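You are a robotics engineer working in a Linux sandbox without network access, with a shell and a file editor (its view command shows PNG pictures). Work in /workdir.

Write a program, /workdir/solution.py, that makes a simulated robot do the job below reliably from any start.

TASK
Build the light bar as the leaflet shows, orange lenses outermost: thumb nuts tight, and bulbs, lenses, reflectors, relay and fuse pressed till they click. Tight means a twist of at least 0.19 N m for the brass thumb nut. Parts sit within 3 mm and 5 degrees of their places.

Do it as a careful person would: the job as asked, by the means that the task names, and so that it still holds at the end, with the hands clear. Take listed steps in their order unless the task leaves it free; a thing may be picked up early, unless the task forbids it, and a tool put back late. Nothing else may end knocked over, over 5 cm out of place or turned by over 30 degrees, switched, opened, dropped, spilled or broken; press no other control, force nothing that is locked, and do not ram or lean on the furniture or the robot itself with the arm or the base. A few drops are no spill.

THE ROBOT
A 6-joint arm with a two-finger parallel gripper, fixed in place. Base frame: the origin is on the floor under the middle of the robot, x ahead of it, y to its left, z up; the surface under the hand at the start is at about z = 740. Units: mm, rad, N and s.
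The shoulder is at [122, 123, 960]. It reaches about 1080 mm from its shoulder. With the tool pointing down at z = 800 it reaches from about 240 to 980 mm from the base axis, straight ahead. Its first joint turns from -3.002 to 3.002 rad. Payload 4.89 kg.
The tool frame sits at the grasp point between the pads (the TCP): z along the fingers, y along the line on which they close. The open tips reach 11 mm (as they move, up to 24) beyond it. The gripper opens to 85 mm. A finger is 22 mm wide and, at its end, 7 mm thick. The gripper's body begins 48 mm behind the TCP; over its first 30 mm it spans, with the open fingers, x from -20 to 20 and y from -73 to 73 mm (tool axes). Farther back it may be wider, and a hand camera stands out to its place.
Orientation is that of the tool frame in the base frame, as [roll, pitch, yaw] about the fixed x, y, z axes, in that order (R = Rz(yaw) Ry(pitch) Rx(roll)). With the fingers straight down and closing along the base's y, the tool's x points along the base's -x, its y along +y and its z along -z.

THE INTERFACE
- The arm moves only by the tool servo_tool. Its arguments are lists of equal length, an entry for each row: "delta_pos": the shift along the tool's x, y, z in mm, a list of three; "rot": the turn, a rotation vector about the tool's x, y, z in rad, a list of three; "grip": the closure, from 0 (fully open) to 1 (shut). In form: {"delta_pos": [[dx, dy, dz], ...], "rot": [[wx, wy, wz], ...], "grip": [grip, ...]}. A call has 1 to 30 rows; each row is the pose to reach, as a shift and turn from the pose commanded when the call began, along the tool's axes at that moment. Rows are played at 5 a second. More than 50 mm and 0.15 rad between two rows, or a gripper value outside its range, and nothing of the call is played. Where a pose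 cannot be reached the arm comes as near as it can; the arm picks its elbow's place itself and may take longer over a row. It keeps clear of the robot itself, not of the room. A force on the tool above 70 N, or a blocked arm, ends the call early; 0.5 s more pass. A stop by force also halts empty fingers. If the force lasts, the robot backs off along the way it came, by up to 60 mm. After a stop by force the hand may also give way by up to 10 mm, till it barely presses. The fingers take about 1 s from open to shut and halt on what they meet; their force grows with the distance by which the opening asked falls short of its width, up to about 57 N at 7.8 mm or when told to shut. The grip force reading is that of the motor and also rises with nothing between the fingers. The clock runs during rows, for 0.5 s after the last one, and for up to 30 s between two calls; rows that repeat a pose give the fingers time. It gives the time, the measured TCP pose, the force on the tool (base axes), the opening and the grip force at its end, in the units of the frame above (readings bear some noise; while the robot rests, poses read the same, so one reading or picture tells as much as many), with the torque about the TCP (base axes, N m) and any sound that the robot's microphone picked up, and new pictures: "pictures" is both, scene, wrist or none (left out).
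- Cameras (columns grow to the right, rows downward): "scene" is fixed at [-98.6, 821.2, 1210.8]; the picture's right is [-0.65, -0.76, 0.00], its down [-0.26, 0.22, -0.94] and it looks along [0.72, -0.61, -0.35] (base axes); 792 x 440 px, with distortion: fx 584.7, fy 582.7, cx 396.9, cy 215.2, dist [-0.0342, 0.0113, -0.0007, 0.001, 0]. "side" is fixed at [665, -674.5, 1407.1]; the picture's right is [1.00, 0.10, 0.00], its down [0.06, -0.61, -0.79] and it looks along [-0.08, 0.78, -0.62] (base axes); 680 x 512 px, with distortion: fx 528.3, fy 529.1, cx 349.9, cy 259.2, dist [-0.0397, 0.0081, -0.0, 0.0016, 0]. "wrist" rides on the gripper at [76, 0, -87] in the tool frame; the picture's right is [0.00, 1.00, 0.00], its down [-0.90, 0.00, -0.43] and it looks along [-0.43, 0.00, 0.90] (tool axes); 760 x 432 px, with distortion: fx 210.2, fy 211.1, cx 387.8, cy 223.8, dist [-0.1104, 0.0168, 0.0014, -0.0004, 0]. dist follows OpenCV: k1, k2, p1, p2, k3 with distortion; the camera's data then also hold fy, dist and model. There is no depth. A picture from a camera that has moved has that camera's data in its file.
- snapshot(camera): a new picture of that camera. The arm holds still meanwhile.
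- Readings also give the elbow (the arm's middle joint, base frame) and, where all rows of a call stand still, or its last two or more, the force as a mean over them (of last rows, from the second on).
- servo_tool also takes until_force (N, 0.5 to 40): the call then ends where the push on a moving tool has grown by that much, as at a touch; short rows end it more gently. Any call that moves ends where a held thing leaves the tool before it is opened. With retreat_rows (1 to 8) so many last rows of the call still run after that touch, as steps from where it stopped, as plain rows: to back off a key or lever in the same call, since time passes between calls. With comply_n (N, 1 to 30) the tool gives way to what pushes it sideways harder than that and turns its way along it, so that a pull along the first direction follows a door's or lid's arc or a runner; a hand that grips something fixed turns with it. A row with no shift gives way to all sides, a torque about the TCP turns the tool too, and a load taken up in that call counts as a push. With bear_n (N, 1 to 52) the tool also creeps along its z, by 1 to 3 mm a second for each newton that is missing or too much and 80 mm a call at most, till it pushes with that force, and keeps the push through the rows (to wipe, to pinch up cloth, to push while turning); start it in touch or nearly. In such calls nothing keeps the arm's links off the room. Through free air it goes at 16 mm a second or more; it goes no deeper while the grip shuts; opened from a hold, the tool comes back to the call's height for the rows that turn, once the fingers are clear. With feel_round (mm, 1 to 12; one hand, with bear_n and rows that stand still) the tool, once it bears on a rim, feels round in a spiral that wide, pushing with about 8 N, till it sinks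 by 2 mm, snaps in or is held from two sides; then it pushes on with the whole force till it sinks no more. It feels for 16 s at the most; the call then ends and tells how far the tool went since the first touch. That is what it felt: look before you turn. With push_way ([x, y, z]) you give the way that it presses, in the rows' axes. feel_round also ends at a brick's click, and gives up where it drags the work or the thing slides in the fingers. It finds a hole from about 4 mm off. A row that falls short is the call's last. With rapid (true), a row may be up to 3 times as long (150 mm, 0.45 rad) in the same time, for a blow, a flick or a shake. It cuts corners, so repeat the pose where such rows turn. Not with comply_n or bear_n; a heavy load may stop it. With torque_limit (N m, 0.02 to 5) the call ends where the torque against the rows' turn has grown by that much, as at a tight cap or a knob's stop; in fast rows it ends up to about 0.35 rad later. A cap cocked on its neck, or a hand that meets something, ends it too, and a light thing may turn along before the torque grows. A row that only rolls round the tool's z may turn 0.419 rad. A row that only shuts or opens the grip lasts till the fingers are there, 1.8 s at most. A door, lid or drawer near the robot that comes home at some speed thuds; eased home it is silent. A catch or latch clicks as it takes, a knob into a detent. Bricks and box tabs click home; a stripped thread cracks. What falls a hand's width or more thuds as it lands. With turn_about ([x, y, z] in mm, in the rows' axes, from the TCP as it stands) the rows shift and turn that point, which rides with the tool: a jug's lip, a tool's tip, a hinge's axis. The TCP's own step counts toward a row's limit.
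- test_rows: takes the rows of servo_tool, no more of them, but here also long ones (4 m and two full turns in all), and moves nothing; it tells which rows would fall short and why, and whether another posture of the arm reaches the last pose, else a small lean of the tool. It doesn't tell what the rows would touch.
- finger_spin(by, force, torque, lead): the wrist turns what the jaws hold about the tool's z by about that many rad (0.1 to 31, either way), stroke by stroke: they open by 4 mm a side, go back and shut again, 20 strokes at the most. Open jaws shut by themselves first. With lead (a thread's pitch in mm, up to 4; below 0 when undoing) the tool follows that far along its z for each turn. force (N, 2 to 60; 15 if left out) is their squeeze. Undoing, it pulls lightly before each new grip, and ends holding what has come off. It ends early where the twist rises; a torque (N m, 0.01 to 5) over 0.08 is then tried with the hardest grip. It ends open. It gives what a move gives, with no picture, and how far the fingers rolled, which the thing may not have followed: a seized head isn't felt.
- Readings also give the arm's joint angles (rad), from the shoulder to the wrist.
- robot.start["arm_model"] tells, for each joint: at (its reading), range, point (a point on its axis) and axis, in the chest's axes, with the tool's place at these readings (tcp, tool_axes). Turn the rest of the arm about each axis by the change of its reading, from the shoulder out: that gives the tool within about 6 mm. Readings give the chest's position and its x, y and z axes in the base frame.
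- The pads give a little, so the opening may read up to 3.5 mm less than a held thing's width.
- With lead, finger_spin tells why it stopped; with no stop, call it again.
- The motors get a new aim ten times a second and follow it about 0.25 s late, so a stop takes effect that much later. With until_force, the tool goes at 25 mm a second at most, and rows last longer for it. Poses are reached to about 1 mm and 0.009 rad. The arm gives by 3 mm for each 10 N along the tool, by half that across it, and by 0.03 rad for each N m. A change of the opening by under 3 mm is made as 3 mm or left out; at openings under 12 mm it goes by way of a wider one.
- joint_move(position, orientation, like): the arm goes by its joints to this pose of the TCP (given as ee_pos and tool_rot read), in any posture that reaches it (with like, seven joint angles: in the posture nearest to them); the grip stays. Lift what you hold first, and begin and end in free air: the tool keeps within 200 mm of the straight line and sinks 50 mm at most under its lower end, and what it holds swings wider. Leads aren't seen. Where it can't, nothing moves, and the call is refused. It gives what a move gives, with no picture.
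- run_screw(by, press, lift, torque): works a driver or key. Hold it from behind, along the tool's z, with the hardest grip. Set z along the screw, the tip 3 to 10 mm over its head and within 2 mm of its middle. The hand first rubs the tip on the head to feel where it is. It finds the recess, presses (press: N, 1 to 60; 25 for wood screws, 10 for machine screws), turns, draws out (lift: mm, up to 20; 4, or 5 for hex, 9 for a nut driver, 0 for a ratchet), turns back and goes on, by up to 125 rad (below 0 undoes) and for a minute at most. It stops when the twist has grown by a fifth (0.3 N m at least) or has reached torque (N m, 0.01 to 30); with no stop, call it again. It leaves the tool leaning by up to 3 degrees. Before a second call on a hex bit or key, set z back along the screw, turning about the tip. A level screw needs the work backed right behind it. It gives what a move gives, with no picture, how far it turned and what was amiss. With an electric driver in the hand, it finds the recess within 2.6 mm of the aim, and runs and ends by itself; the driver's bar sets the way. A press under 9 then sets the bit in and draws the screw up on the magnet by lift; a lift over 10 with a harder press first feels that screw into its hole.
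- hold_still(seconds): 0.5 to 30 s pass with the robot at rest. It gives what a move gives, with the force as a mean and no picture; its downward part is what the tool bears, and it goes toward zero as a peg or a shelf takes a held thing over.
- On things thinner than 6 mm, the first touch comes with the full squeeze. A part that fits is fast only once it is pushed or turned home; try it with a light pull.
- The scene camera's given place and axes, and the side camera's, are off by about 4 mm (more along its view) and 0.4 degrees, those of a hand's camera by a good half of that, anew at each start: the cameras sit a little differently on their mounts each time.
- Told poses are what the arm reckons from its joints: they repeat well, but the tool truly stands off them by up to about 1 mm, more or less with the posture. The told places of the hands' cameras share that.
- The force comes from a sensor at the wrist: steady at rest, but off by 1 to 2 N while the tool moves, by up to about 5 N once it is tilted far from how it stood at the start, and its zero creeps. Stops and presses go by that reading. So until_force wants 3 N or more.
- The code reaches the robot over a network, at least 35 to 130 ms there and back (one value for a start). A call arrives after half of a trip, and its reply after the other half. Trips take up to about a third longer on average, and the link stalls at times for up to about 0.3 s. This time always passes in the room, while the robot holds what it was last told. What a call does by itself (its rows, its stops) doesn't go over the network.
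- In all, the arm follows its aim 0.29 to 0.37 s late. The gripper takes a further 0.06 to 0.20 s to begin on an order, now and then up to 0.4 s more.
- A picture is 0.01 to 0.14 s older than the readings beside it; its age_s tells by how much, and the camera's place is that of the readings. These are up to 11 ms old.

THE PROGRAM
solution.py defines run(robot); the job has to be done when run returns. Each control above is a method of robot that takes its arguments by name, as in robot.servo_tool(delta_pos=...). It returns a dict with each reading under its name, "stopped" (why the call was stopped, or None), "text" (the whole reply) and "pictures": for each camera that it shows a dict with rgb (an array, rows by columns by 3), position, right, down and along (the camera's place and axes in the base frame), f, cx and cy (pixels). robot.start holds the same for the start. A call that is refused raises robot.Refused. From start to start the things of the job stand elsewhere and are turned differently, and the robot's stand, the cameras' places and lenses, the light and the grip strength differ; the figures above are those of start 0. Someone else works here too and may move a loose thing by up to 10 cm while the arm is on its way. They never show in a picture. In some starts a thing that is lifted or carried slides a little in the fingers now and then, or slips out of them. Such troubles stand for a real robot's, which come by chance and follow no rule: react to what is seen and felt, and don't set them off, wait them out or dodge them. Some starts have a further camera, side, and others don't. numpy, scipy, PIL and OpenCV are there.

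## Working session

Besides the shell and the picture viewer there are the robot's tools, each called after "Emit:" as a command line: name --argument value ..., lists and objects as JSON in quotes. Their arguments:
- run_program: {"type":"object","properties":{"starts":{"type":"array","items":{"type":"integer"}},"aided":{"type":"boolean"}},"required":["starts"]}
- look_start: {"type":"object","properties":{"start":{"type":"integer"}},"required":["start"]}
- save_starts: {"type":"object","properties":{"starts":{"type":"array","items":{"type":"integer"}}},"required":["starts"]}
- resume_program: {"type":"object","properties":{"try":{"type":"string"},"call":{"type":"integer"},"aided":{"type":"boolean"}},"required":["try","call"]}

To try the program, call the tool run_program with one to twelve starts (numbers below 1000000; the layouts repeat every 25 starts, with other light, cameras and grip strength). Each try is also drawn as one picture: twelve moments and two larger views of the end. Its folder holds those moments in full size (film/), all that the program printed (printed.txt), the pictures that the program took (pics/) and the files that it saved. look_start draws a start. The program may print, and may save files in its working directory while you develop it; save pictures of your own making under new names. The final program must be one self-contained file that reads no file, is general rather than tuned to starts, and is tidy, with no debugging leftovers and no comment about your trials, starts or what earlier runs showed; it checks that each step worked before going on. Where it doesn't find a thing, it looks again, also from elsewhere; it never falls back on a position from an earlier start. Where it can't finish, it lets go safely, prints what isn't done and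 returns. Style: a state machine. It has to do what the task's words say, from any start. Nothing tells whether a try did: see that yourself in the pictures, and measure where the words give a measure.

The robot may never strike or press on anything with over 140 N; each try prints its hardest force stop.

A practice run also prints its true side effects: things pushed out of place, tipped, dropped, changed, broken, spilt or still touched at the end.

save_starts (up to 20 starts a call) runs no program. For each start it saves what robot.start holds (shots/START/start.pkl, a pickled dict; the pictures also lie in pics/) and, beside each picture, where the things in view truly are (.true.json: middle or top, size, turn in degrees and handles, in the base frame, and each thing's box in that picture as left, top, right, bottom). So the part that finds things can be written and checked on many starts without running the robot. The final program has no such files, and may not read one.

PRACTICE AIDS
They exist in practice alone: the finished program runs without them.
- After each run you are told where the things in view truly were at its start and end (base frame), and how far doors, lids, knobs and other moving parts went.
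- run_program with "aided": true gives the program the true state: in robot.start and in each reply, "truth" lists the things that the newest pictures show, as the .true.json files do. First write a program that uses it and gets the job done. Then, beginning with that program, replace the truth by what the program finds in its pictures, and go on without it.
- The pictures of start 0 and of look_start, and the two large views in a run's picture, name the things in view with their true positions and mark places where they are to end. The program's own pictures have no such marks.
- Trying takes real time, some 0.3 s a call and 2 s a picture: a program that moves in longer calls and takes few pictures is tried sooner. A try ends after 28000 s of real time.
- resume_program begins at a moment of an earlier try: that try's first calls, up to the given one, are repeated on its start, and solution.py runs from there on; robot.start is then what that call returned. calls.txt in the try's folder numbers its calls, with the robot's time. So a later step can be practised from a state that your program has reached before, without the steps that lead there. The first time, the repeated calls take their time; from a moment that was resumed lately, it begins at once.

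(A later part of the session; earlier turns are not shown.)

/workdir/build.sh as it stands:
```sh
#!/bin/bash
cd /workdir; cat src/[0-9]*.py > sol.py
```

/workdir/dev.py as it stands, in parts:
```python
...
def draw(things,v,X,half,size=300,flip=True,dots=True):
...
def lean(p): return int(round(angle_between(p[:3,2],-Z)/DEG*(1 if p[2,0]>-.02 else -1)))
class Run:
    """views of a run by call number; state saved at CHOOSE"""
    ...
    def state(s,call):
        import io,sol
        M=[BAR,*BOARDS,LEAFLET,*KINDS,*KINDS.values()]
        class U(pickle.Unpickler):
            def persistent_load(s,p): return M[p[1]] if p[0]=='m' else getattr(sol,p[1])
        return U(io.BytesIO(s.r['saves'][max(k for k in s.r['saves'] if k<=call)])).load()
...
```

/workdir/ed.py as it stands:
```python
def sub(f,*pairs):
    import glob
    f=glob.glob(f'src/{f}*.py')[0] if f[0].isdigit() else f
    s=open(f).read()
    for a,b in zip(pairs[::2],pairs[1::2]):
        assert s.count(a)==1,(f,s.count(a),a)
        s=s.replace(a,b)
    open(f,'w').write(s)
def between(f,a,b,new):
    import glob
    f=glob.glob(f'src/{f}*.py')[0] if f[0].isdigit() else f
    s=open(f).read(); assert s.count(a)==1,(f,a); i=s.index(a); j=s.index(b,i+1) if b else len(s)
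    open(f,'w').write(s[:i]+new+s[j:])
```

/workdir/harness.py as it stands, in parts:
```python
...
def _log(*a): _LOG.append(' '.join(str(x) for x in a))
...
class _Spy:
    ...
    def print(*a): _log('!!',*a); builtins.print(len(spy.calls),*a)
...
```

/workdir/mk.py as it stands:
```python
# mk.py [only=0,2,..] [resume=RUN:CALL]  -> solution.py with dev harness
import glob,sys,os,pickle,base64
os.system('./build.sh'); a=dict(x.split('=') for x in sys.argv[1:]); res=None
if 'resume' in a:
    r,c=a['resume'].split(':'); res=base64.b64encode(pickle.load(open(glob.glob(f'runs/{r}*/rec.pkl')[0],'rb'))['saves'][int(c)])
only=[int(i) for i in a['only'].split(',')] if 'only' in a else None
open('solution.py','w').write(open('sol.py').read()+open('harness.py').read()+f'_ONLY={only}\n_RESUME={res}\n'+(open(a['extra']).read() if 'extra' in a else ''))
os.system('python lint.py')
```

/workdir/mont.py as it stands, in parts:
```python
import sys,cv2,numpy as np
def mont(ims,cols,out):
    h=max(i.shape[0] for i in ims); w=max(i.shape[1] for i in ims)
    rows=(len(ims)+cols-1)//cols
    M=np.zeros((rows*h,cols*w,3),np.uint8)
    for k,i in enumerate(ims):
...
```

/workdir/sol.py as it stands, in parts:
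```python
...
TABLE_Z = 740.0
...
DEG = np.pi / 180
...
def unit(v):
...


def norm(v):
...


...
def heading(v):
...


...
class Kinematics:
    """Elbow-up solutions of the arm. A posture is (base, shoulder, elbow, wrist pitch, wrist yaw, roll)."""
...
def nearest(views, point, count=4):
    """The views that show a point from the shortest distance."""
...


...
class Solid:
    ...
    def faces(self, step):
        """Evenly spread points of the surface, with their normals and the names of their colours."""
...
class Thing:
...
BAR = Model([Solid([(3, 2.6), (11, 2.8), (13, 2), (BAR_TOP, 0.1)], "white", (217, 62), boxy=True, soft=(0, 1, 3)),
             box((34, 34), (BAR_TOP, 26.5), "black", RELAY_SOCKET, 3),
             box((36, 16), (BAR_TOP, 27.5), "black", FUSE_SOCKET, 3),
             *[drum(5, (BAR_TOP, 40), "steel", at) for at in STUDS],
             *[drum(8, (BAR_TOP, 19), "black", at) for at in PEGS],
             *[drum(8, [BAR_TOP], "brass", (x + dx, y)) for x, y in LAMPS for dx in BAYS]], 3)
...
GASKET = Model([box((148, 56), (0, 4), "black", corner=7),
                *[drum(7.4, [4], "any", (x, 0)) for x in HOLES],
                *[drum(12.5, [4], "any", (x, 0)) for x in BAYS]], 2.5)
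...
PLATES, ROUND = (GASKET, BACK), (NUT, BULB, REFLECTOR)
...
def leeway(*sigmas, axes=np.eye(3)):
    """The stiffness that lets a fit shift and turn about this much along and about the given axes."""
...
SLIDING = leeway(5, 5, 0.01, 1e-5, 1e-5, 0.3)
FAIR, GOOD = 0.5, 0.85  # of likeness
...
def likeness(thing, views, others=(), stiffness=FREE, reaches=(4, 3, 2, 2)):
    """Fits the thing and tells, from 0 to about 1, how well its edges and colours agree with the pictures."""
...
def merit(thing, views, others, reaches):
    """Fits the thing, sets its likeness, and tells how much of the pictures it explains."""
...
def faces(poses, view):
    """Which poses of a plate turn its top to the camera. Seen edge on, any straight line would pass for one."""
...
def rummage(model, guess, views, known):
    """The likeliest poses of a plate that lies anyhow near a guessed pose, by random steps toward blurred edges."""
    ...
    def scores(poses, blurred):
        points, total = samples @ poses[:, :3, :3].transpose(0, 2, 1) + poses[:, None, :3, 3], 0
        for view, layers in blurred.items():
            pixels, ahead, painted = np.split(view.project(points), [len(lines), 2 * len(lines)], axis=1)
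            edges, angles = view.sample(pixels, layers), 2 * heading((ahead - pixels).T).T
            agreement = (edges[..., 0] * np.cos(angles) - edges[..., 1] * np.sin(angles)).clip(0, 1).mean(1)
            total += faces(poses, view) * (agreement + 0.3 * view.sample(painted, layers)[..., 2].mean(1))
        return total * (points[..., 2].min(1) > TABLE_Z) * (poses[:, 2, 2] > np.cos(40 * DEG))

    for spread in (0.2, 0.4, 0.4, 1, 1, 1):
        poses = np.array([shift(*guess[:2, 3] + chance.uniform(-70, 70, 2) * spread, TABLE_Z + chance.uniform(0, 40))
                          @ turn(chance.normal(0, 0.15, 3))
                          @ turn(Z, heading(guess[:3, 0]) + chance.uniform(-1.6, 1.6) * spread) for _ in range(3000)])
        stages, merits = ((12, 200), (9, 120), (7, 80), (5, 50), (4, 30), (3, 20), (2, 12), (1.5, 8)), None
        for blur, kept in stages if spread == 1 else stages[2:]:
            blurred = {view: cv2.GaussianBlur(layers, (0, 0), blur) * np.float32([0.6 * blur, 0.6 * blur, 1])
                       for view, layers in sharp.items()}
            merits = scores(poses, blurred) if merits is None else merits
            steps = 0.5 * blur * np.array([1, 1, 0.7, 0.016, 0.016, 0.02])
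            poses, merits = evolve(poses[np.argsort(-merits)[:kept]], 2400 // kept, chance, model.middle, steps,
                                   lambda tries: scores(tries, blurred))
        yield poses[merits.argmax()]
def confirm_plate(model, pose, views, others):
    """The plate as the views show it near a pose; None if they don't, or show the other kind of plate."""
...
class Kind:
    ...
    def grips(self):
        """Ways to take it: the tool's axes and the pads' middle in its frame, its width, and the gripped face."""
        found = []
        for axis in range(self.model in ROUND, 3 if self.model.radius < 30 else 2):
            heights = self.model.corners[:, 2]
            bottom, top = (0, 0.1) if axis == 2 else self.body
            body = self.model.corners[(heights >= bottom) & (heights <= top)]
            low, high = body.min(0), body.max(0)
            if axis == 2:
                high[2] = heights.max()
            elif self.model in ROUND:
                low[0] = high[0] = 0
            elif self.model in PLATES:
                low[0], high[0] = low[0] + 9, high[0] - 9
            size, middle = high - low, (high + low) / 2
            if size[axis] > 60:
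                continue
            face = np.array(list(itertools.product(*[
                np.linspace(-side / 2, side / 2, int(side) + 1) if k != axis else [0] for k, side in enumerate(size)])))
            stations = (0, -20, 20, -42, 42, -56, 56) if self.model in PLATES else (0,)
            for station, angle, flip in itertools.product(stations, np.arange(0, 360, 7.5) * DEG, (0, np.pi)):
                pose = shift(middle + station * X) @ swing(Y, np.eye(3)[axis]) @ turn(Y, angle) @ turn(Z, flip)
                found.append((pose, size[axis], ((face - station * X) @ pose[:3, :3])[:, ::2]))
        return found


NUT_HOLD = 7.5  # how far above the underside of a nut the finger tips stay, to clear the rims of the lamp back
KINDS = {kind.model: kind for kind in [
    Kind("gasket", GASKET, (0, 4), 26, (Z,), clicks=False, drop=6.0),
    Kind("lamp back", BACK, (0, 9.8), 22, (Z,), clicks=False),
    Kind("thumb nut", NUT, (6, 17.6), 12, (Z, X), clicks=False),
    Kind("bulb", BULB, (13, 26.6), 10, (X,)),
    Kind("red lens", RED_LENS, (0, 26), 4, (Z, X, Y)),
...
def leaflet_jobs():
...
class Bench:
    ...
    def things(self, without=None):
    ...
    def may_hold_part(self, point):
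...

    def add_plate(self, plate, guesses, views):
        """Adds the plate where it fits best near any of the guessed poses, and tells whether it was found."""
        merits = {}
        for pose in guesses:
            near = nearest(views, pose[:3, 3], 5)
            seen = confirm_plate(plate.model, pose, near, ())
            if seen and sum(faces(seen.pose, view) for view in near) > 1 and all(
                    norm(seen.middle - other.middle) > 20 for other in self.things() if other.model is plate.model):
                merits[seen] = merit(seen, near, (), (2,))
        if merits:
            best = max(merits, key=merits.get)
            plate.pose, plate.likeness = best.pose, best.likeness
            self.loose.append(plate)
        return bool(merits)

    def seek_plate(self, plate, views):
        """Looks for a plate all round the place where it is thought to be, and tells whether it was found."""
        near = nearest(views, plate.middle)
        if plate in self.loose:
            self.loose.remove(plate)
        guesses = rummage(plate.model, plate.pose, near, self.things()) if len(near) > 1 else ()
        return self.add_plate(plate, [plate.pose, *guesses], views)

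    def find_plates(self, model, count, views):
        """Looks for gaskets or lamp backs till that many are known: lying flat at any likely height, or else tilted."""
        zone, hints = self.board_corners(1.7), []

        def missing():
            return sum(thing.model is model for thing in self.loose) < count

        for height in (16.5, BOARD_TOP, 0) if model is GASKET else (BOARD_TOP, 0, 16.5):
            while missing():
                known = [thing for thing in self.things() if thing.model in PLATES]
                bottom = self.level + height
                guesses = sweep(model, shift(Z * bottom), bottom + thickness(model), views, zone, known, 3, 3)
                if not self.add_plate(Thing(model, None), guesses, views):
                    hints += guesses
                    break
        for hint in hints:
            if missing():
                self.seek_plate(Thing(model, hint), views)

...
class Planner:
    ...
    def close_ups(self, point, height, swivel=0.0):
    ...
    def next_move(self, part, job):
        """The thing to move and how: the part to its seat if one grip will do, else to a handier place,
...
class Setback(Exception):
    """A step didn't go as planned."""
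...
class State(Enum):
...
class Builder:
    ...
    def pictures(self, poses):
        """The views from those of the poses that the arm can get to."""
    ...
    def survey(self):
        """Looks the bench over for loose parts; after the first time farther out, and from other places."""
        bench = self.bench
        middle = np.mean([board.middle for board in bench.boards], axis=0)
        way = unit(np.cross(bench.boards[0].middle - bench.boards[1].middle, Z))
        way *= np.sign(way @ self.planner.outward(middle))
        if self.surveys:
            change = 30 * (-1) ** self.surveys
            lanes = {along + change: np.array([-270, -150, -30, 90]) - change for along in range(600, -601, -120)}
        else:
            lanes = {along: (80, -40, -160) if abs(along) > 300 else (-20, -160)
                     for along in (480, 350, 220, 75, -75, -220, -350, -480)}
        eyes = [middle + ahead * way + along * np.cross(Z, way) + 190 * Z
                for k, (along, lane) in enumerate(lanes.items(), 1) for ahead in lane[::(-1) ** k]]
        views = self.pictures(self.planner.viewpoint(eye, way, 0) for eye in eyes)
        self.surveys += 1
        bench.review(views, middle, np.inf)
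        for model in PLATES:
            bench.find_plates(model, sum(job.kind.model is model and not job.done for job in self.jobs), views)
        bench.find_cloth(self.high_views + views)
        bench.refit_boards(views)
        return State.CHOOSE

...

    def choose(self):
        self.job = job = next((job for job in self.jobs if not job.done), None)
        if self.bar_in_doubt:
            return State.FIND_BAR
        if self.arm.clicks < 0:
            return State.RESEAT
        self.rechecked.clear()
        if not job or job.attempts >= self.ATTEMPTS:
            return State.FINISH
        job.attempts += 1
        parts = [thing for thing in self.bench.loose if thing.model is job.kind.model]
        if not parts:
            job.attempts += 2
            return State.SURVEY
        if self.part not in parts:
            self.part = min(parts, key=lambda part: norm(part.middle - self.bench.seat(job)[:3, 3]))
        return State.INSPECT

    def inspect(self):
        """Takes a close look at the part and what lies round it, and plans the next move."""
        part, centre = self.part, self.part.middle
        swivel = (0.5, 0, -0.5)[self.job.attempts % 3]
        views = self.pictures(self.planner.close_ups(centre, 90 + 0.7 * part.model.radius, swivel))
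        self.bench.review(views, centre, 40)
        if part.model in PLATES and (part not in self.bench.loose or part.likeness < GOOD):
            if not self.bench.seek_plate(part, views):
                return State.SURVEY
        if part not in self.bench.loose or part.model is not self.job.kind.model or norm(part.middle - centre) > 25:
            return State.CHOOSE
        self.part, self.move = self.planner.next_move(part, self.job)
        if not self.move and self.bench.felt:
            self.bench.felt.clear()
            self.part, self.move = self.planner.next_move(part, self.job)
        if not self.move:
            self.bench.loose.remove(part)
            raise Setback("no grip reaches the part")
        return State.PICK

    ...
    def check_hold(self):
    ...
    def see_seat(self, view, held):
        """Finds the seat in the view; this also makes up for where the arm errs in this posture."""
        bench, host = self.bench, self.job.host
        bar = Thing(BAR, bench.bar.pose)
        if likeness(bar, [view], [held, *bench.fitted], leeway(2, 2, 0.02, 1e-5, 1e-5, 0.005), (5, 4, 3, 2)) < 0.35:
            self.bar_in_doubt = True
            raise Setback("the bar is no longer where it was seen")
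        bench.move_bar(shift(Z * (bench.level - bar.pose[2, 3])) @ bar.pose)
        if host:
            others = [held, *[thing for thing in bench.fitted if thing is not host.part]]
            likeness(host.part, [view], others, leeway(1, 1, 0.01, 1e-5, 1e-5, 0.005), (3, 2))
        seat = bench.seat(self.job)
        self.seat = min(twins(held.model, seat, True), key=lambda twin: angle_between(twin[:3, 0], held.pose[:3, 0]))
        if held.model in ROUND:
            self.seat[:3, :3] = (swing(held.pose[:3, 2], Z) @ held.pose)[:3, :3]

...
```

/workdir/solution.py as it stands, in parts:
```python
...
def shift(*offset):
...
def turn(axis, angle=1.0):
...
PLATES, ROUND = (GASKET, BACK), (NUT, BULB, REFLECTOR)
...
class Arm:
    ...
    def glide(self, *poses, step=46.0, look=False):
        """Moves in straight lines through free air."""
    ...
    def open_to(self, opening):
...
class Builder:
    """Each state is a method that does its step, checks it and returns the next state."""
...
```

Emit:
resume_program --try "048_start177" --call 59 --aided true

```text
start 177: the program ran to its end; ended at 250 s after 35 calls; force stops 0; side effects: none; picture: runs/049_start177/film.png
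truly, at the start (base frame, mm): white light bar middle [664.0, 277.0, 760.0], turned -88.0 degrees; black gasket middle [775.0, 615.0, 759.0], turned -90.0 degrees; grey lamp back middle [690.0, 615.0, 756.0], turned -90.0 degrees; black gasket middle [775.0, -85.0, 759.0], turned -90.0 degrees; grey lamp back middle [690.0, -85.0, 757.0], turned -90.0 degrees; brass thumb nut middle [519.0, 698.0, 758.0], turned 162.0 degrees; led bulb middle [525.0, 651.0, 756.0], turned 118.0 degrees; brass thumb nut middle [535.0, 609.0, 758.0], turned 1.0 degrees; led bulb middle [557.0, 708.0, 756.0], turned 108.0 degrees; orange lens middle [609.0, 688.0, 763.0], turned -90.0 degrees; red lens middle [609.0, 615.0, 763.0], turned -90.0 degrees; round reflector middle [609.0, 542.0, 754.0], turned -90.0 degrees; blue relay middle [456.0, 513.0, 754.0], turned -165.0 degrees; brass thumb nut middle [471.0, -165.0, 750.0], turned 179.0 degrees; led bulb middle [556.0, -152.0, 756.0], turned -6.0 degrees; brass thumb nut middle [447.0, -86.0, 749.0], turned 25.0 degrees
truly, at the end (base frame, mm): white light bar middle [664.0, 277.0, 760.0], turned -88.0 degrees; black gasket middle [684.0, 418.0, 756.0], turned -88.0 degrees; grey lamp back middle [684.0, 418.0, 766.0], turned -88.0 degrees; black gasket middle [695.0, 138.0, 756.0], turned -88.0 degrees; grey lamp back middle [695.0, 137.0, 766.0], turned -88.0 degrees; brass thumb nut middle [519.0, 698.0, 758.0], turned 162.0 degrees; led bulb middle [525.0, 651.0, 756.0], turned 118.0 degrees; brass thumb nut middle [535.0, 609.0, 758.0], turned 1.0 degrees; led bulb middle [557.0, 708.0, 756.0], turned 108.0 degrees; orange lens middle [609.0, 688.0, 763.0], turned -90.0 degrees; red lens middle [609.0, 615.0, 763.0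], turned -90.0 degrees; round reflector middle [609.0, 542.0, 754.0], turned -90.0 degrees; blue relay middle [456.0, 513.0, 754.0], turned -165.0 degrees; brass thumb nut middle [471.0, -165.0, 750.0], turned 179.0 degrees; led bulb middle [556.0, -152.0, 756.0], turned -6.0 degrees; brass thumb nut middle [447.0, -86.0, 749.0], turned 25.0 degrees
9 left lamp back: the part met something above its seat
35 The light bar is built.
done 4/4 calls 35 real 80
```

```bash
cd /workdir && cp v/sol_046.py solution.py; cut -c1-190 runs/049_start177/log.txt | sed -n 6,48p; cat > x_slip.py <<'EOF'
# practice only: opens the fingers once for each plate, to try the recovery
_ins=Builder.insert; _done=set(); _rng=np.random.default_rng(int(time.time()))
def _insert(self):
    if self.job.kind.model in PLATES and self.job not in _done:
        _done.add(self.job); arm=self.arm
        d=[*_rng.normal(0,4,2),0]; _log('   TEST DROP',np.array(d))
        arm.glide(shift(d)@arm.aim@turn(Z,_rng.normal(0,.04))); arm.open_to(self.move.width+12); arm.glide(shift(12*Z)@arm.aim); arm.open_to(0)
        self.bar_in_doubt=True; self.check_hold()
    return _ins(self)
Builder.insert=_insert
EOF
python mk.py only=0,1,2,3 extra=x_slip.py
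```

```text
PICK left lamp back @3 real6
   #4 t171 servo8P  [690.1, 615.5, 836.2] F[0.5, -0.1, -0.1] Mz0.0 w72.3 g0.0  
   like lamp back 0.84 d[-0.14  0.39 -0.02] r[ 0. -0. -0.]
   #5 t174 servo15 {'until_force': 5.0} [690.1, 615.0, 768.3] F[0.4, -0.4, -0.4] Mz0.0 w72.3 g0.1  
   #6 t177 servo1  [690.1, 615.1, 768.8] F[-0.2, -1.1, 1.3] Mz0.0 w56.1 g56.8  
ALIGN left lamp back @6 real11
   #7 t178 servo3 {'until_force': 40} [690.1, 615.2, 782.6] F[0.7, 0.0, -1.1] Mz-0.01 w56.1 g56.8  
   #8 t182 servo14P  [684.1, 417.3, 814.3] F[0.0, 0.3, -0.5] Mz-0.01 w56.1 g57.2  
   held 0.76 d[ 0.27 -0.01  3.88] r[-0.08 -0.36  0.2 ] at[684.07 417.13 797.48]
   like bar 1.29 d[ 0.21 -0.55  0.03] r[0.   0.   0.17]
   #9 t183 servo2P {'until_force': 5.0} [683.8, 417.0, 808.4] F[0.0, 0.0, -0.1] Mz0.01 w33.9 g1.5 stopped in row 2: the held thing left the tool; the commande 
!! left lamp back: the part met something above its seat
RECOVER left lamp back @9 real18
   #10 t185 servo1  [683.7, 416.9, 808.3] F[0.3, -0.2, -0.2] Mz0.0 w64.8 g0.0  
INSPECT left lamp back @10 real19
   #11 t186 servo2  [683.1, 417.0, 835.8] F[0.3, -0.1, -0.2] Mz-0.01 w64.8 g0.1  
   #12 t190 servo14P  [764.5, 510.6, 856.8] F[0.6, 0.4, -0.5] Mz-0.02 w85.2 g0.0  
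   #13 t192 servo5P  [678.8, 415.6, 856.6] F[0.7, 0.4, 0.2] Mz-0.01 w85.2 g0.0  
   #14 t193 servo4P  [780.2, 338.6, 856.6] F[0.2, 0.2, -0.1] Mz0.01 w85.2 g0.0  
   part [684.67 417.59 764.89] z[0. 0. 1.] 1.10 move 1.8 final=True skew 0 lean 0,0 w56.0 open72 tip[0.  0.  0.8]
PICK left lamp back @14 real25
   #15 t198 servo14P  [684.5, 418.2, 836.1] F[0.5, -0.4, 0.0] Mz0.01 w72.3 g0.0  
   like lamp back 0.91 d[-0.34 -0.22  0.1 ] r[-0.    0.01 -0.06]
   #16 t201 servo13 {'until_force': 5.0} [684.1, 417.6, 778.1] F[-0.3, 0.1, 0.1] Mz0.0 w72.3 g0.0  
   #17 t203 servo1  [684.1, 417.5, 778.4] F[0.2, -0.3, 0.5] Mz-0.01 w56.1 g57.0  
INSERT left lamp back @17 real33
   height 0.6
   #18 t205 servo1 {'until_force': 4} [684.2, 417.5, 778.4] F[-0.3, -0.3, 1.0] Mz-0.02 w56.1 g57.6 stopped in row 1: the force on the tool changed by as much a 
   height 0.6
   seat [684.32 417.37 757.41]
PRESS left lamp back @18 real36
   height 0.6
   height 0.6
CHECK left lamp back @18 real36
   #19 t206 servo1  [684.2, 417.5, 778.4] F[-0.1, 0.1, 0.0] Mz-0.01 w64.8 g0.0  
   #20 t207 servo4P  [683.9, 417.6, 836.7] F[0.0, 0.0, -0.2] Mz-0.02 w64.8 g0.1  
   like lamp back 0.97 d[0.39 0.59 0.24] r[-0.08  0.08  0.12]
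INSPECT right lamp back @20 real39
   #21 t211 servo16P  [788.9, -11.3, 847.5] F[0.8, 0.7, -0.7] Mz-0.04 w84.9 g0.0  
   #22 t213 servo4P  [683.6, -84.1, 847.7] F[0.6, 0.5, -0.3] Mz-0.02 w84.9 g0.1  
   #23 t214 servo5P  [765.3, -182.8, 905.1] F[0.5, 0.0, -0.3] Mz-0.01 w84.9 g0.1  
   part [689.66 -85.13 755.39] z[-0.  0.  1.] 1.08 move 1.8 final=True skew 0 lean 0,0 w56.0 open72 tip[0.  0.  0.8]
PICK right lamp back @23 real51
unknown attrs set()
unused [] [] long lines 0
```

Emit:
run_program --starts '[189,177,195]' --aided true

```text
start 189: the program ran to its end; ended at 530 s after 169 calls; force stops 0; side effects: none; picture: runs/050_start189/film.png
truly, at the start (base frame, mm): white light bar middle [788.0, 222.0, 760.0], turned -87.0 degrees; black gasket middle [875.0, 565.0, 759.0], turned -90.0 degrees; grey lamp back middle [790.0, 565.0, 757.0], turned -90.0 degrees; black gasket middle [875.0, -135.0, 759.0], turned -90.0 degrees; grey lamp back middle [790.0, -135.0, 757.0], turned -90.0 degrees; brass thumb nut middle [600.0, 688.0, 752.0], turned 179.0 degrees; led bulb middle [618.0, 618.0, 756.0], turned -170.0 degrees; brass thumb nut middle [645.0, 559.0, 758.0], turned 43.0 degrees; led bulb middle [789.0, 679.0, 747.0], turned 97.0 degrees; orange lens middle [709.0, 638.0, 763.0], turned -90.0 degrees; red lens middle [709.0, 565.0, 763.0], turned -90.0 degrees; round reflector middle [709.0, 492.0, 754.0], turned -90.0 degrees; blue relay middle [641.0, 434.0, 754.0], turned -116.0 degrees; brass thumb nut middle [650.0, -82.0, 758.0], turned -163.0 degrees; led bulb middle [569.0, -130.0, 747.0], turned -161.0 degrees; brass thumb nut middle [591.0, 1.0, 749.0], turned 90.0 degrees
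truly, at the end (base frame, mm): white light bar middle [784.0, 222.0, 760.0], turned -86.0 degrees; black gasket middle [840.0, 366.0, 756.0], turned -87.0 degrees; grey lamp back middle [790.0, 565.0, 757.0], turned -90.0 degrees; black gasket middle [800.0, 364.0, 759.0], turned 94.0 degrees; grey lamp back middle [790.0, -135.0, 757.0], turned -90.0 degrees; brass thumb nut middle [600.0, 688.0, 752.0], turned 179.0 degrees; led bulb middle [618.0, 618.0, 756.0], turned -170.0 degrees; brass thumb nut middle [645.0, 559.0, 758.0], turned 43.0 degrees; led bulb middle [789.0, 679.0, 747.0], turned 97.0 degrees; orange lens middle [709.0, 638.0, 763.0], turned -90.0 degrees; red lens middle [709.0, 565.0, 763.0], turned -90.0 degrees; round reflector middle [709.0, 492.0, 754.0], turned -90.0 degrees; blue relay middle [641.0, 434.0, 754.0], turned -116.0 degrees; brass thumb nut middle [650.0, -82.0, 758.0], turned -163.0 degrees; led bulb middle [569.0, -130.0, 747.0], turned -161.0 degrees; brass thumb nut middle [591.0, 1.0, 749.0], turned 90.0 degrees
45 left gasket: the part has slipped out
61 left gasket: the bar is no longer where it was seen
74 left gasket: no grip reaches the part
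91 left gasket: the part isn't fast yet
97 left gasket: no grip reaches the part
144 left gasket: no grip reaches the part
149 left gasket: the fingers met something on their way down
155 left gasket: the fingers met something on their way down
161 left gasket: the fingers met something on their way down
167 left gasket: the fingers met something on their way down
169 Not done: left gasket, right gasket, left lamp back, right lamp back
done 0/4 calls 169 real 902

start 177: the program ran to its end; ended at 600 s after 239 calls; force stops 1, the hardest at 70 N; side effects: none; picture: runs/050_start177/film.png
truly, at the start (base frame, mm): white light bar middle [664.0, 277.0, 760.0], turned -88.0 degrees; black gasket middle [775.0, 615.0, 759.0], turned -90.0 degrees; grey lamp back middle [690.0, 615.0, 756.0], turned -90.0 degrees; black gasket middle [775.0, -85.0, 759.0], turned -90.0 degrees; grey lamp back middle [690.0, -85.0, 757.0], turned -90.0 degrees; brass thumb nut middle [519.0, 698.0, 758.0], turned 162.0 degrees; led bulb middle [525.0, 651.0, 756.0], turned 118.0 degrees; brass thumb nut middle [535.0, 609.0, 758.0], turned 1.0 degrees; led bulb middle [557.0, 708.0, 756.0], turned 108.0 degrees; orange lens middle [609.0, 688.0, 763.0], turned -90.0 degrees; red lens middle [609.0, 615.0, 763.0], turned -90.0 degrees; round reflector middle [609.0, 542.0, 754.0], turned -90.0 degrees; blue relay middle [456.0, 513.0, 754.0], turned -165.0 degrees; brass thumb nut middle [471.0, -165.0, 750.0], turned 179.0 degrees; led bulb middle [556.0, -152.0, 756.0], turned -6.0 degrees; brass thumb nut middle [447.0, -86.0, 749.0], turned 25.0 degrees
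truly, at the end (base frame, mm): white light bar middle [642.0, 274.0, 760.0], turned -82.0 degrees; black gasket middle [696.0, 444.0, 754.0], turned -75.0 degrees; grey lamp back middle [690.0, 615.0, 757.0], turned -90.0 degrees; black gasket middle [647.0, 416.0, 760.0], turned 98.0 degrees; grey lamp back middle [690.0, -85.0, 757.0], turned -90.0 degrees; brass thumb nut middle [519.0, 698.0, 758.0], turned 162.0 degrees; led bulb middle [525.0, 651.0, 756.0], turned 119.0 degrees; brass thumb nut middle [535.0, 609.0, 758.0], turned 1.0 degrees; led bulb middle [557.0, 708.0, 756.0], turned 108.0 degrees; orange lens middle [609.0, 688.0, 763.0], turned -90.0 degrees; red lens middle [609.0, 615.0, 763.0], turned -90.0 degrees; round reflector middle [609.0, 542.0, 754.0], turned -90.0 degrees; blue relay middle [456.0, 513.0, 754.0], turned -165.0 degrees; brass thumb nut middle [471.0, -165.0, 750.0], turned 179.0 degrees; led bulb middle [556.0, -152.0, 756.0], turned -6.0 degrees; brass thumb nut middle [447.0, -86.0, 749.0], turned 25.0 degrees
46 left gasket: the part has slipped out
127 left gasket: the part doesn't go onto its seat
155 left gasket: the part isn't fast yet
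168 left gasket: the fingers missed the part
176 left gasket: the fingers missed the part
185 left gasket: the fingers missed the part
194 left gasket: the fingers missed the part
201 left gasket: the fingers met something on their way down
210 left gasket: the fingers missed the part
218 left gasket: the fingers missed the part
227 left gasket: the fingers missed the part
237 left gasket: the fingers missed the part
239 Not done: left gasket, right gasket, left lamp back, right lamp back
done 0/4 calls 239 real 661

start 195: the program ran to its end; ended at 453 s after 168 calls; force stops 0; side effects: none; picture: runs/050_start195/film.png
truly, at the start (base frame, mm): white light bar middle [477.0, 515.0, 760.0], turned -45.0 degrees; black gasket middle [325.0, 841.0, 759.0], turned -45.0 degrees; grey lamp back middle [265.0, 781.0, 757.0], turned -45.0 degrees; black gasket middle [817.0, 350.0, 759.0], turned -44.0 degrees; grey lamp back middle [758.0, 288.0, 756.0], turned -44.0 degrees; brass thumb nut middle [168.0, 847.0, 752.0], turned -136.0 degrees; led bulb middle [53.0, 702.0, 756.0], turned 119.0 degrees; brass thumb nut middle [164.0, 665.0, 758.0], turned -159.0 degrees; led bulb middle [192.0, 868.0, 747.0], turned 141.0 degrees; orange lens middle [123.0, 714.0, 763.0], turned -141.0 degrees; red lens middle [208.0, 724.0, 763.0], turned -45.0 degrees; round reflector middle [260.0, 672.0, 754.0], turned -45.0 degrees; blue relay middle [166.0, 584.0, 763.0], turned -154.0 degrees; brass thumb nut middle [603.0, 234.0, 758.0], turned -44.0 degrees; led bulb middle [549.0, 147.0, 747.0], turned 8.0 degrees; brass thumb nut middle [643.0, 164.0, 758.0], turned 139.0 degrees
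truly, at the end (base frame, mm): white light bar middle [477.0, 515.0, 760.0], turned -45.0 degrees; black gasket middle [397.0, 633.0, 756.0], turned -45.0 degrees; grey lamp back middle [397.0, 633.0, 766.0], turned -45.0 degrees; black gasket middle [594.0, 434.0, 756.0], turned -45.0 degrees; grey lamp back middle [594.0, 434.0, 766.0], turned -45.0 degrees; brass thumb nut middle [168.0, 847.0, 752.0], turned -136.0 degrees; led bulb middle [53.0, 702.0, 756.0], turned 119.0 degrees; brass thumb nut middle [164.0, 665.0, 758.0], turned -159.0 degrees; led bulb middle [192.0, 868.0, 747.0], turned 141.0 degrees; orange lens middle [123.0, 714.0, 763.0], turned -141.0 degrees; red lens middle [208.0, 724.0, 763.0], turned -45.0 degrees; round reflector middle [260.0, 672.0, 754.0], turned -45.0 degrees; blue relay middle [166.0, 584.0, 763.0], turned -154.0 degrees; brass thumb nut middle [603.0, 234.0, 758.0], turned -44.0 degrees; led bulb middle [549.0, 147.0, 747.0], turned 8.0 degrees; brass thumb nut middle [643.0, 164.0, 758.0], turned 139.0 degrees
46 left gasket: the part has slipped out
79 right gasket: the part has slipped out
114 left lamp back: the part has slipped out
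149 right lamp back: the part has slipped out
168 The light bar is built.
done 4/4 calls 168 real 415
```

```bash
cd /workdir && cp v/sol_046.py solution.py; for s in 189 177; do awk '/TEST DROP/{f=1} f' runs/050_start$s/log.txt | grep -v '^   #\|height\|like bar' | sed 's/ real[0-9]*//; s/ left gasket//' | cut -c1-150 | awk '/^[A-Z]/{printf "%s ",$0; next} {print}' | head -24; echo; echo ======; done
```

```text
   TEST DROP [2.72 2.81 0.  ]
!!: the part has slipped out
RECOVER @45 FIND_BAR @46 INSPECT @50 INSPECT @53    part [839.15 367.35 754.04] z[ 0.02 -0.    1.  ] 1.53 move 2.9 final=True skew 0 lean 0,0 w56.0 open72 tip[0.   0.   0.52]
PICK @56    like gasket 1.54 d[-0.08 -0.58  0.01] r[-0.04 -0.   -0.05]
ALIGN @59    held 1.52 d[ 0.01  0.13 -1.1 ] r[-0.04  0.74  0.94] at[807.01 363.82 795.85]
!!: the bar is no longer where it was seen
RECOVER @61 SET_DOWN @61    held 1.45 d[ 0.   -0.1  -0.23] r[-0.07 -0.22  0.13] at[839.11 366.3  795.29]
FIND_BAR @67 INSPECT @71 !!: no grip reaches the part
RECOVER @74 INSPECT @74    part [ 875.69 -134.81  757.22] z[ 0.01 -0.    1.  ] 1.57 move 2.0 final=True skew 0 lean -7,-7 w56.0 open72 tip[-0.73  0.   -3.56]
PICK @78    like gasket 1.69 d[-0.87  0.24  0.13] r[-0.02 -0.    0.05]
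ALIGN @81    held 1.12 d[-0.27 -0.07  0.15] r[-0.01 -0.22 -0.04] at[799.67 363.81 794.83]
   held 1.14 d[ 0.04 -0.02  0.05] r[-0.05  0.08  0.  ] at[799.8  363.48 784.95]
INSERT @85    seat [800.1  364.55 752.45]
PRESS @86 CHECK @87 !!: the part isn't fast yet
RECOVER @91 FIND_BAR @91 INSPECT @94 !!: no grip reaches the part
RECOVER @97 SURVEY @97     [('red le', 1.2), ('reflec', 1.3), ('red le', 1.5), ('reflec', 1.2), ('orange', 1.3), ('orange', 1.3), ('relay', 1.1), ('thumb ', 0.8), ('bulb', 1
INSPECT @141 !!: no grip reaches the part
RECOVER @144 INSPECT @144    part [840.67 366.54 754.43] z[-0.  0.  1.] 1.33 move 2.9 final=True skew 0 lean 0,0 w56.0 open72 tip[0.   0.   0.58]
PICK @147    like gasket 1.20 d[-0.67  0.11 -0.1 ] r[-0.02  0.   -0.03]
!!: the fingers met something on their way down
RECOVER @149 INSPECT @149    part [840.67 367.13 754.34] z[-0.  0.  1.] 1.12 move 3.5 final=True skew 0 lean 0,0 w56.0 open72 tip[23.    0.    0.67]
PICK @153    like gasket 1.19 d[-0.46 -0.81 -0.  ] r[ 0.01  0.   -0.  ]
!!: the fingers met something on their way down
RECOVER @155 INSPECT @155    part [840.79 366.94 754.42] z[-0.  0.  1.] 1.12 move 3.5 final=True skew 0 lean 0,0 w56.0 open72 tip[-23.    -0.     0.59]

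======
   TEST DROP [2.72 2.81 0.  ]
!!: the part has slipped out
RECOVER @46 FIND_BAR @49 INSPECT @53 SURVEY @56     [('red le', 1.2), ('reflec', 0.9), ('red le', 1.2), ('reflec', 1.2), ('orange', 1.3), ('orange', 1.2), ('relay', 1.0), ('thumb ', 1.0), ('bulb', 1
INSPECT @100    part [774.89 -85.02 758.65] z[-0.01 -0.    1.  ] 1.50 move 1.9 final=True skew 0 lean -7,-7 w56.0 open72 tip[-0.73  0.   -3.55]
PICK @103    like gasket 1.57 d[-0.51  0.57  0.14] r[-0.05  0.   -0.06]
ALIGN @106    held 1.35 d[ 0.17 -0.26  0.43] r[-0.03 -0.15 -0.21] at[683.38 416.77 796.45]
   held 1.12 d[-0.05  0.04  0.06] r[-0.02  0.09 -0.06] at[684.42 417.43 786.98]
INSERT @111 !!: the part doesn't go onto its seat
RECOVER @127 SET_DOWN @127    held 1.43 d[ 0.02 -0.03  0.05] r[-0.01 -1.06  0.04] at[774.05 -85.12 772.92]
FIND_BAR @134 INSPECT @138    part [775.05 -85.57 758.58] z[0. 0. 1.] 1.45 move 1.9 final=True skew 0 lean -7,-7 w56.0 open72 tip[-0.73  0.   -3.56]
PICK @141    like gasket 1.64 d[-0.2   0.73  0.04] r[0.   0.   0.05]
ALIGN @144    held 1.01 d[-0.1  -0.4  -0.21] r[ 0.05  0.28 -0.48] at[684.59 417.09 796.64]
   held 1.01 d[-0.07 -0.03 -0.04] r[ 0.02  0.37 -0.13] at[684.44 416.95 786.29]
INSERT @149    seat [683.8  417.24 753.68]
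PRESS @150 CHECK @151 !!: the part isn't fast yet
RECOVER @155 FIND_BAR @155 INSPECT @158 INSPECT @161    part [720.22 438.76 755.65] z[-0. -0.  1.] 1.09 move 2.8 final=True skew 0 lean 0,0 w56.0 open72 tip[0.   0.   0.58]
PICK @164    like gasket 1.10 d[-0.19  0.28 -0.02] r[-0.   -0.   -0.03]
!!: the fingers missed the part
RECOVER @168 INSPECT @168    part [717.36 439.39 755.6 ] z[-0. -0.  1.] 0.99 move 2.9 final=True skew 0 lean 0,0 w56.0 open72 tip[0.   0.   0.64]
PICK @172    like gasket 1.11 d[-0.42  0.07 -0.02] r[-0. -0.  0.]
!!: the fingers missed the part
RECOVER @176 INSPECT @176    part [713.74 439.77 755.72] z[0. 0. 1.] 1.26 move 2.8 final=True skew 0 lean 0,0 w56.0 open72 tip[0.   0.   0.52]
PICK @181    like gasket 1.12 d[ 0.28  0.46 -0.02] r[-0.    0.   -0.03]
!!: the fingers missed the part

======
```

```bash
cd /workdir && OMP_NUM_THREADS=1 python -c "
from dev import *
r=Run('050_start177'); q=Run('050_start189')
ims=[draw([],r[k],[690,420,760],110,300) for k in (54,55,56)]+[draw([],r[k],[690,420,760],110,300) for k in (162,163)]+[draw([],q[k],[815,365,760],110,300) for k in (55,56,72,73,74)]
mont(ims,5,'v/o.png')
"; grep -n "^   #\(16[5-8]\|17[3-6]\) " runs/050_start177/log.txt | cut -c1-170;  grep -n "^   #\(5[7-9]\|6[0-7]\) " runs/050_start189/log.txt | cut -c1-150
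```

```text
255:   #165 t411 servo7P  [719.9, 438.8, 835.6] F[0.1, -0.2, 0.1] Mz0.01 w72.3 g0.1  
257:   #166 t415 servo14 {'until_force': 5.0} [720.5, 439.0, 776.2] F[-0.1, -0.2, 3.8] Mz0.02 w72.3 g1.6  
258:   #167 t417 servo1  [720.0, 439.5, 781.6] F[0.2, -0.4, 1.8] Mz0.0 w0.0 g39.7 stopped in row 1: the force on the tool passed its limit at  stops so far: 1, the hardes
259:   #168 t418 servo1  [720.0, 439.7, 780.7] F[0.1, -0.2, -0.3] Mz0.0 w72.0 g0.1  stops so far: 1, the hardest at 70 N
269:   #173 t432 servo12P  [716.9, 440.0, 836.0] F[0.0, 0.0, -0.1] Mz0.0 w72.0 g0.1  stops so far: 1, the hardest at 70 N
271:   #174 t435 servo14 {'until_force': 5.0} [717.3, 440.3, 776.2] F[-0.1, -0.4, 4.4] Mz0.02 w72.3 g1.2  stops so far: 1, the hardest at 70 N
272:   #175 t437 servo1  [715.7, 439.6, 781.5] F[-8.1, -2.3, 14.8] Mz-0.02 w0.0 g50.0  stops so far: 1, the hardest at 70 N
273:   #176 t440 servo1  [715.4, 439.6, 781.4] F[0.2, 0.1, 0.0] Mz-0.01 w72.0 g0.0  stops so far: 1, the hardest at 70 N
93:   #57 t165 servo7P  [839.3, 367.6, 835.1] F[0.4, 0.8, 0.4] Mz0.0 w72.0 g0.1  
95:   #58 t169 servo14 {'until_force': 5.0} [839.2, 367.2, 772.4] F[0.0, 0.6, 0.9] Mz-0.01 w72.0 g0.1  
96:   #59 t171 servo1  [839.3, 367.0, 772.9] F[1.3, 0.3, 3.1] Mz0.02 w56.4 g54.5  
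98:   #60 t173 servo9 {'until_force': 40} [839.3, 366.9, 812.9] F[0.2, 0.6, -0.3] Mz-0.02 w56.4 g54.6  
99:   #61 t175 servo4P  [807.1, 364.3, 813.1] F[0.5, 0.5, 0.3] Mz-0.01 w56.4 g55.0  
105:   #62 t176 servo1 {'until_force': 40} [807.2, 364.2, 813.0] F[0.6, 0.4, 0.3] Mz0.0 w56.4 g54.7  
106:   #63 t177 servo4P  [839.3, 366.8, 812.3] F[-0.2, 0.7, -0.1] Mz-0.01 w56.4 g55.1  
108:   #64 t180 servo8 {'until_force': 5.0} [840.0, 367.1, 774.6] F[-0.1, 0.2, 0.5] Mz-0.01 w56.4 g54.6  
109:   #65 t181 servo5 {'until_force': 3} [839.5, 367.1, 773.1] F[-0.2, 0.3, 1.4] Mz0.01 w56.4 g54.2 stopped in row 5: the force on the tool changed b
110:   #66 t182 servo1  [839.5, 367.1, 773.0] F[-0.2, 0.4, 0.7] Mz0.01 w64.9 g0.1  
111:   #67 t183 servo3  [839.3, 367.2, 798.3] F[-0.1, 0.2, 0.0] Mz-0.02 w64.9 g0.1  
```

View /workdir/v/o.png

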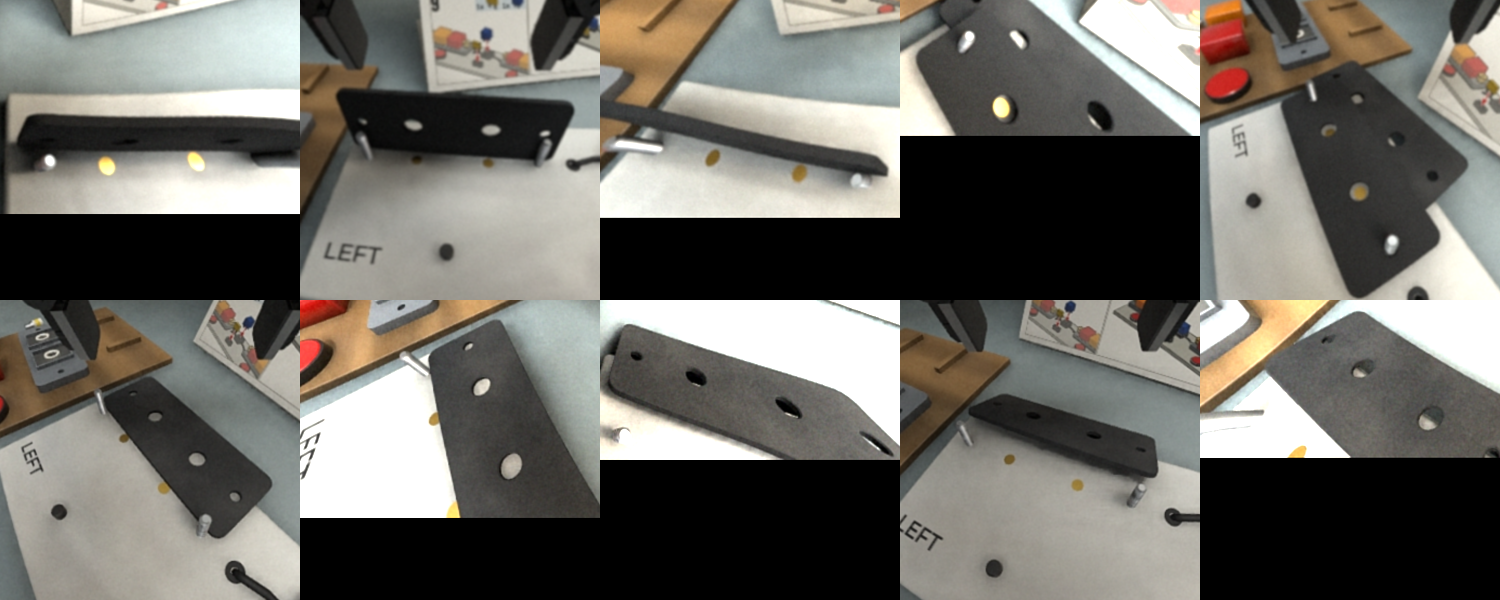

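```bash
cd /workdir && for d in runs/0[0-4]*; do f=$d/printed.txt; [ -f $f ] && grep -H "slipped out\|left the tool" $f; done | sed 's/runs\///; s/\/printed.txt:[0-9]* */ /; s/stopped in //; s/the held thing //; s/the part has //' | awk '{printf "%s; ", $0}' | cut -c1-3500; echo; echo; grep -h -B8 "left the tool" runs/0[0-4]*/log.txt | grep -E "^[A-Z]|left the tool" | awk '/^[A-Z]/{s=$0;next} /#/{print s}' | sed 's/ @.*//; s/left //; s/right //; s/inner //; s/outer //' | sort | uniq -c
```

```text
004_start0 row 2: left the tool; the commanded pose is now the measured one; 010_start0 on 77 216.0 [721.6, -26.6, 797.2] 2.85 [-0.6, -1.1, 0.9] [0.04, -0.05, -0.03] 23.5 3.1  row 14: left the tool; the command ; 018_start2 fuse: row 3: left the tool; 019_start9 right inner bulb: row 21: left the tool; 022_start47 fuse: row 13: left the tool; 023_start47 fuse: row 12: left the tool; 031_start61 left inner thumb nut: row 9: left the tool; 035_start100 left lamp back: row 8: left the tool; 035_start104 right lamp back: row 14: left the tool; 035_start108 left gasket: row 19: left the tool; 036_start106 right inner thumb nut: row 10: left the tool; 036_start119 right outer thumb nut: slipped out; 036_start123 right inner thumb nut: row 1: left the tool; 044_start151 fuse: row 22: left the tool; 046_start175 left outer thumb nut: slipped out; 046_start184 left outer bulb: row 5: left the tool; 047_start191 left inner thumb nut: slipped out; 047_start195 left inner thumb nut: slipped out; 047_start197 right inner thumb nut: row 5: left the tool; 


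      1 ALIGN bulb
      1 ALIGN fuse
      1 ALIGN gasket
      3 ALIGN lamp back
      5 ALIGN thumb nut
      1 CHECK fuse
      1 INSERT lamp back
      2 SET_DOWN fuse
```

```bash
cd /workdir && grep -h "cloth" runs/0[34]*/log.txt | grep -o "('\(lamp b\|gasket\)', [0-9.]*)" | sort | uniq -c | awk '{printf "%s%s%s:%s ",$2,$3,$4,$1}' | cut -c1-700; echo; cat > e4.py <<'EOF'
from ed import *
sub('45','''        return total * (points[..., 2].min(1) > TABLE_Z) * (poses[:, 2, 2] > np.cos(40 * DEG))
''','''        return total * (points[..., 2].min(1) > TABLE_Z)
''')
between('45','    for spread in (0.2, 0.4','        stages, merits','''    for spread, roll in ((0.2, 0), (0.4, 0), (1, 0), (1, 0), (0.3, 1.7), (0.5, 1.7), (1, 1.7)):
        poses = np.array([shift(*guess[:2, 3] + spread * (x, y), TABLE_Z + 22 + 22 * z) @ turn(0.25 * np.array(tilt))
                          @ turn(Z, heading(guess[:3, 0]) + 1.6 * spread * yaw) @ turn(X, roll * share)
                          for x, y, z, yaw, share, *tilt in chance.uniform(-1, 1, (3000, 8)) * [70, 70, 1, 1, 1, 1, 1, 1]])
'''.replace("spread * (x, y)","spread * np.array([x, y])"))
between('45','        poses = np.array([shift(*guess','        stages, merits','''        poses = np.array([shift(*guess[:2, 3] + spread * chance.uniform(-70, 70, 2), TABLE_Z + chance.uniform(0, 45))
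                          @ turn(chance.normal(0, 0.15, 3)) @ turn(Z, heading(guess[:3, 0]) + 1.6 * spread * yaw)
                          @ turn(X, roll * share) for yaw, share in chance.uniform(-1, 1, (3000, 2))])
''')
between('60','    def add_plate','    def find_plates','''    def add_plate(self, plate, guesses, views):
        """Adds the plate where it fits best near any of the guessed poses, and tells whether it was found."""
        merits = {}
        for pose in guesses:
            near = nearest([view for view in views if faces(pose, view)], pose[:3, 3], 5)
            seen = confirm_plate(plate.model, pose, near, ())
            if seen and len(near) > 1 and self.may_hold_part(seen.middle) and all(
                    norm(seen.middle - other.middle) > 20 for other in self.things() if other.model is plate.model):
                merits[seen] = merit(seen, near, (), (2,))
        if merits:
            best = max(merits, key=merits.get)
            plate.pose, plate.likeness = best.pose, best.likeness
            self.loose.append(plate)
        return bool(merits)

    def seek_plate(self, plate, views):
        """Looks for a plate all round the place where it is thought to be, and tells whether it was found."""
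        near = nearest(views, plate.middle, 6)
        if plate in self.loose:
            self.loose.remove(plate)
        guesses = rummage(plate.model, plate.pose, near, self.things()) if len(near) > 1 else ()
        return self.add_plate(plate, [plate.pose, *guesses], views)

''')
sub('80','''            if not self.bench.seek_plate(part, views):
                return State.SURVEY
''','''            if not self.bench.seek_plate(part, views):
                slanted = [pose for swivel in (1.1, -1.1) for pose in self.planner.close_ups(centre, 150, swivel)]
                self.bench.seek_plate(part, self.pictures(slanted))
''','''        if not parts:
            job.attempts += 2''','''        if len(parts) < (self.to_fit(job.kind.model) if job.kind.model in PLATES else 1):
            job.attempts += 2''',
'''            bench.find_plates(model, sum(job.kind.model is model and not job.done for job in self.jobs), views)''',
'''            bench.find_plates(model, self.to_fit(model), views)''',
'''    def choose(self):
''','''    def to_fit(self, model):
        return sum(job.kind.model is model and not job.done for job in self.jobs)

    def choose(self):
        """Takes up the next job. A plate that is missing may lie on a seat, so it has to be found first."""
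''',
'''        bar = Thing(BAR, bench.bar.pose)
        if likeness(bar, [view], [held, *bench.fitted], leeway(2, 2, 0.02, 1e-5, 1e-5, 0.005), (5, 4, 3, 2)) < 0.35:
            self.bar_in_doubt = True
            raise Setback("the bar is no longer where it was seen")
''','''        bar, nudged_bar, over = Thing(BAR, bench.bar.pose), Thing(BAR, bench.bar.pose), [held, *bench.fitted]
        match = likeness(bar, [view], over, leeway(2, 2, 0.02, 1e-5, 1e-5, 0.005), (5, 4, 3, 2))
        if match < GOOD and likeness(nudged_bar, [view], over, SLIDING, (14, 11, 8, 6, 4, 3, 2)) > max(GOOD, 1.3 * match):
            bar = nudged_bar
        elif match < 0.35:
            self.bar_in_doubt = True
            raise Setback("the bar is no longer where it was seen")
''')
sub('55','range(self.model in ROUND, 3 if self.model.radius < 30 else 2)','range(self.model in ROUND, 3 if self.model.radius < 30 or self.model in PLATES else 2)',
'(0, -20, 20, -42, 42, -56, 56) if self.model in PLATES else (0,)','(0, -20, 20, -42, 42, -56, 56) if self.model in PLATES and axis < 2 else (0,)',
'GASKET, (0, 4), 26, (Z,)','GASKET, (0, 4), 26, (Z, *ASLANT)','BACK, (0, 9.8), 22, (Z,)','BACK, (0, 9.8), 22, (Z, *ASLANT)',
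'KINDS = {kind','ASLANT = unit(Z + Y), unit(Z - Y)  # a plate that is held by its faces is put down so, and sinks flat when let go\nKINDS = {kind')
EOF
python e4.py; ./build.sh; python lint.py; cat > t44.py <<'EOF'
from dev import *
print({KINDS[m].name:round(m.radius) for m in KINDS})
q=Run('050_start189'); b=q.state(50)[0]; v=q[61]; held=Thing(GASKET,v.tool@[h for h in q.r['held'] if h[0]==61][0][2])
for reach,K in (((5,4,3,2),leeway(2,2,.02,1e-5,1e-5,.005)),((14,11,8,6,4,3,2),SLIDING)):
    bar=Thing(BAR,b.bar.pose); print(round(likeness(bar,[v],[held],K,reach),2),bar.pose[:3,3],heading(bar.pose[:3,0])/DEG)
n=q.state(71)[0].bar; print('found',n.pose[:3,3],heading(n.pose[:3,0])/DEG)
r=Run('050_start177'); b=r.state(53)[0]; P=Planner(Kinematics(r.r['start']),b); g=min(b.loose,key=lambda t:norm(t.middle-[690,420,760]))
V=[r[k] for k in range(50,101) if k in r.files]; t=time.time()
print(b.seek_plate(g,[r[k] for k in (54,55,56)]),g.middle,g.pose[:3,2],g.likeness,time.time()-t)
print(b.seek_plate(g,V),g.middle,g.pose[:3,2],g.likeness,time.time()-t)
job=leaflet_jobs()[0]; t=time.time(); p,m=P.next_move(g,job); print(m and (m.cost,m.width,m.opening,m.final,lean(m.pose@m.grip),lean(m.target@m.grip),m.target[:3,2],m.target[:3,3]),time.time()-t)
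EOF
OMP_NUM_THREADS=1 python t44.py
```

```text
('gasket',1.0):1 ('gasket',1.1):1 ('gasket',1.2):7 ('gasket',1.3):17 ('gasket',1.4):25 ('gasket',1.5):20 ('gasket',1.6):5 ('lampb',1.0):1 ('lampb',1.1):19 ('lampb',1.2):28 ('lampb',1.3):23 ('lampb',1.4):6 

unknown attrs set()
unused [] [] long lines 1
{'gasket': 77, 'lamp back': 77, 'thumb nut': 15, 'bulb': 15, 'red lens': 34, 'orange lens': 34, 'reflector': 22, 'relay': 26, 'fuse': 22}
0.31 [788.41 222.51 738.45] -86.5534915552111
1.44 [783.58 222.19 738.45] -86.2596103591203
found [783.96 222.52 738.45] -86.21052857923134
False [690.19 420.72 755.96] [ 0. -0.  1.] 1.1997904168216933 6.020053148269653
False [690.19 420.72 755.96] [ 0. -0.  1.] 1.1997904168216933 15.948028564453125
(np.float64(2.7156073809952614), np.float64(56.0), np.float64(72.0), True, 0, 0, array([-0.,  0.,  1.]), array([683.5 , 417.13, 759.64])) 1.476522445678711
```

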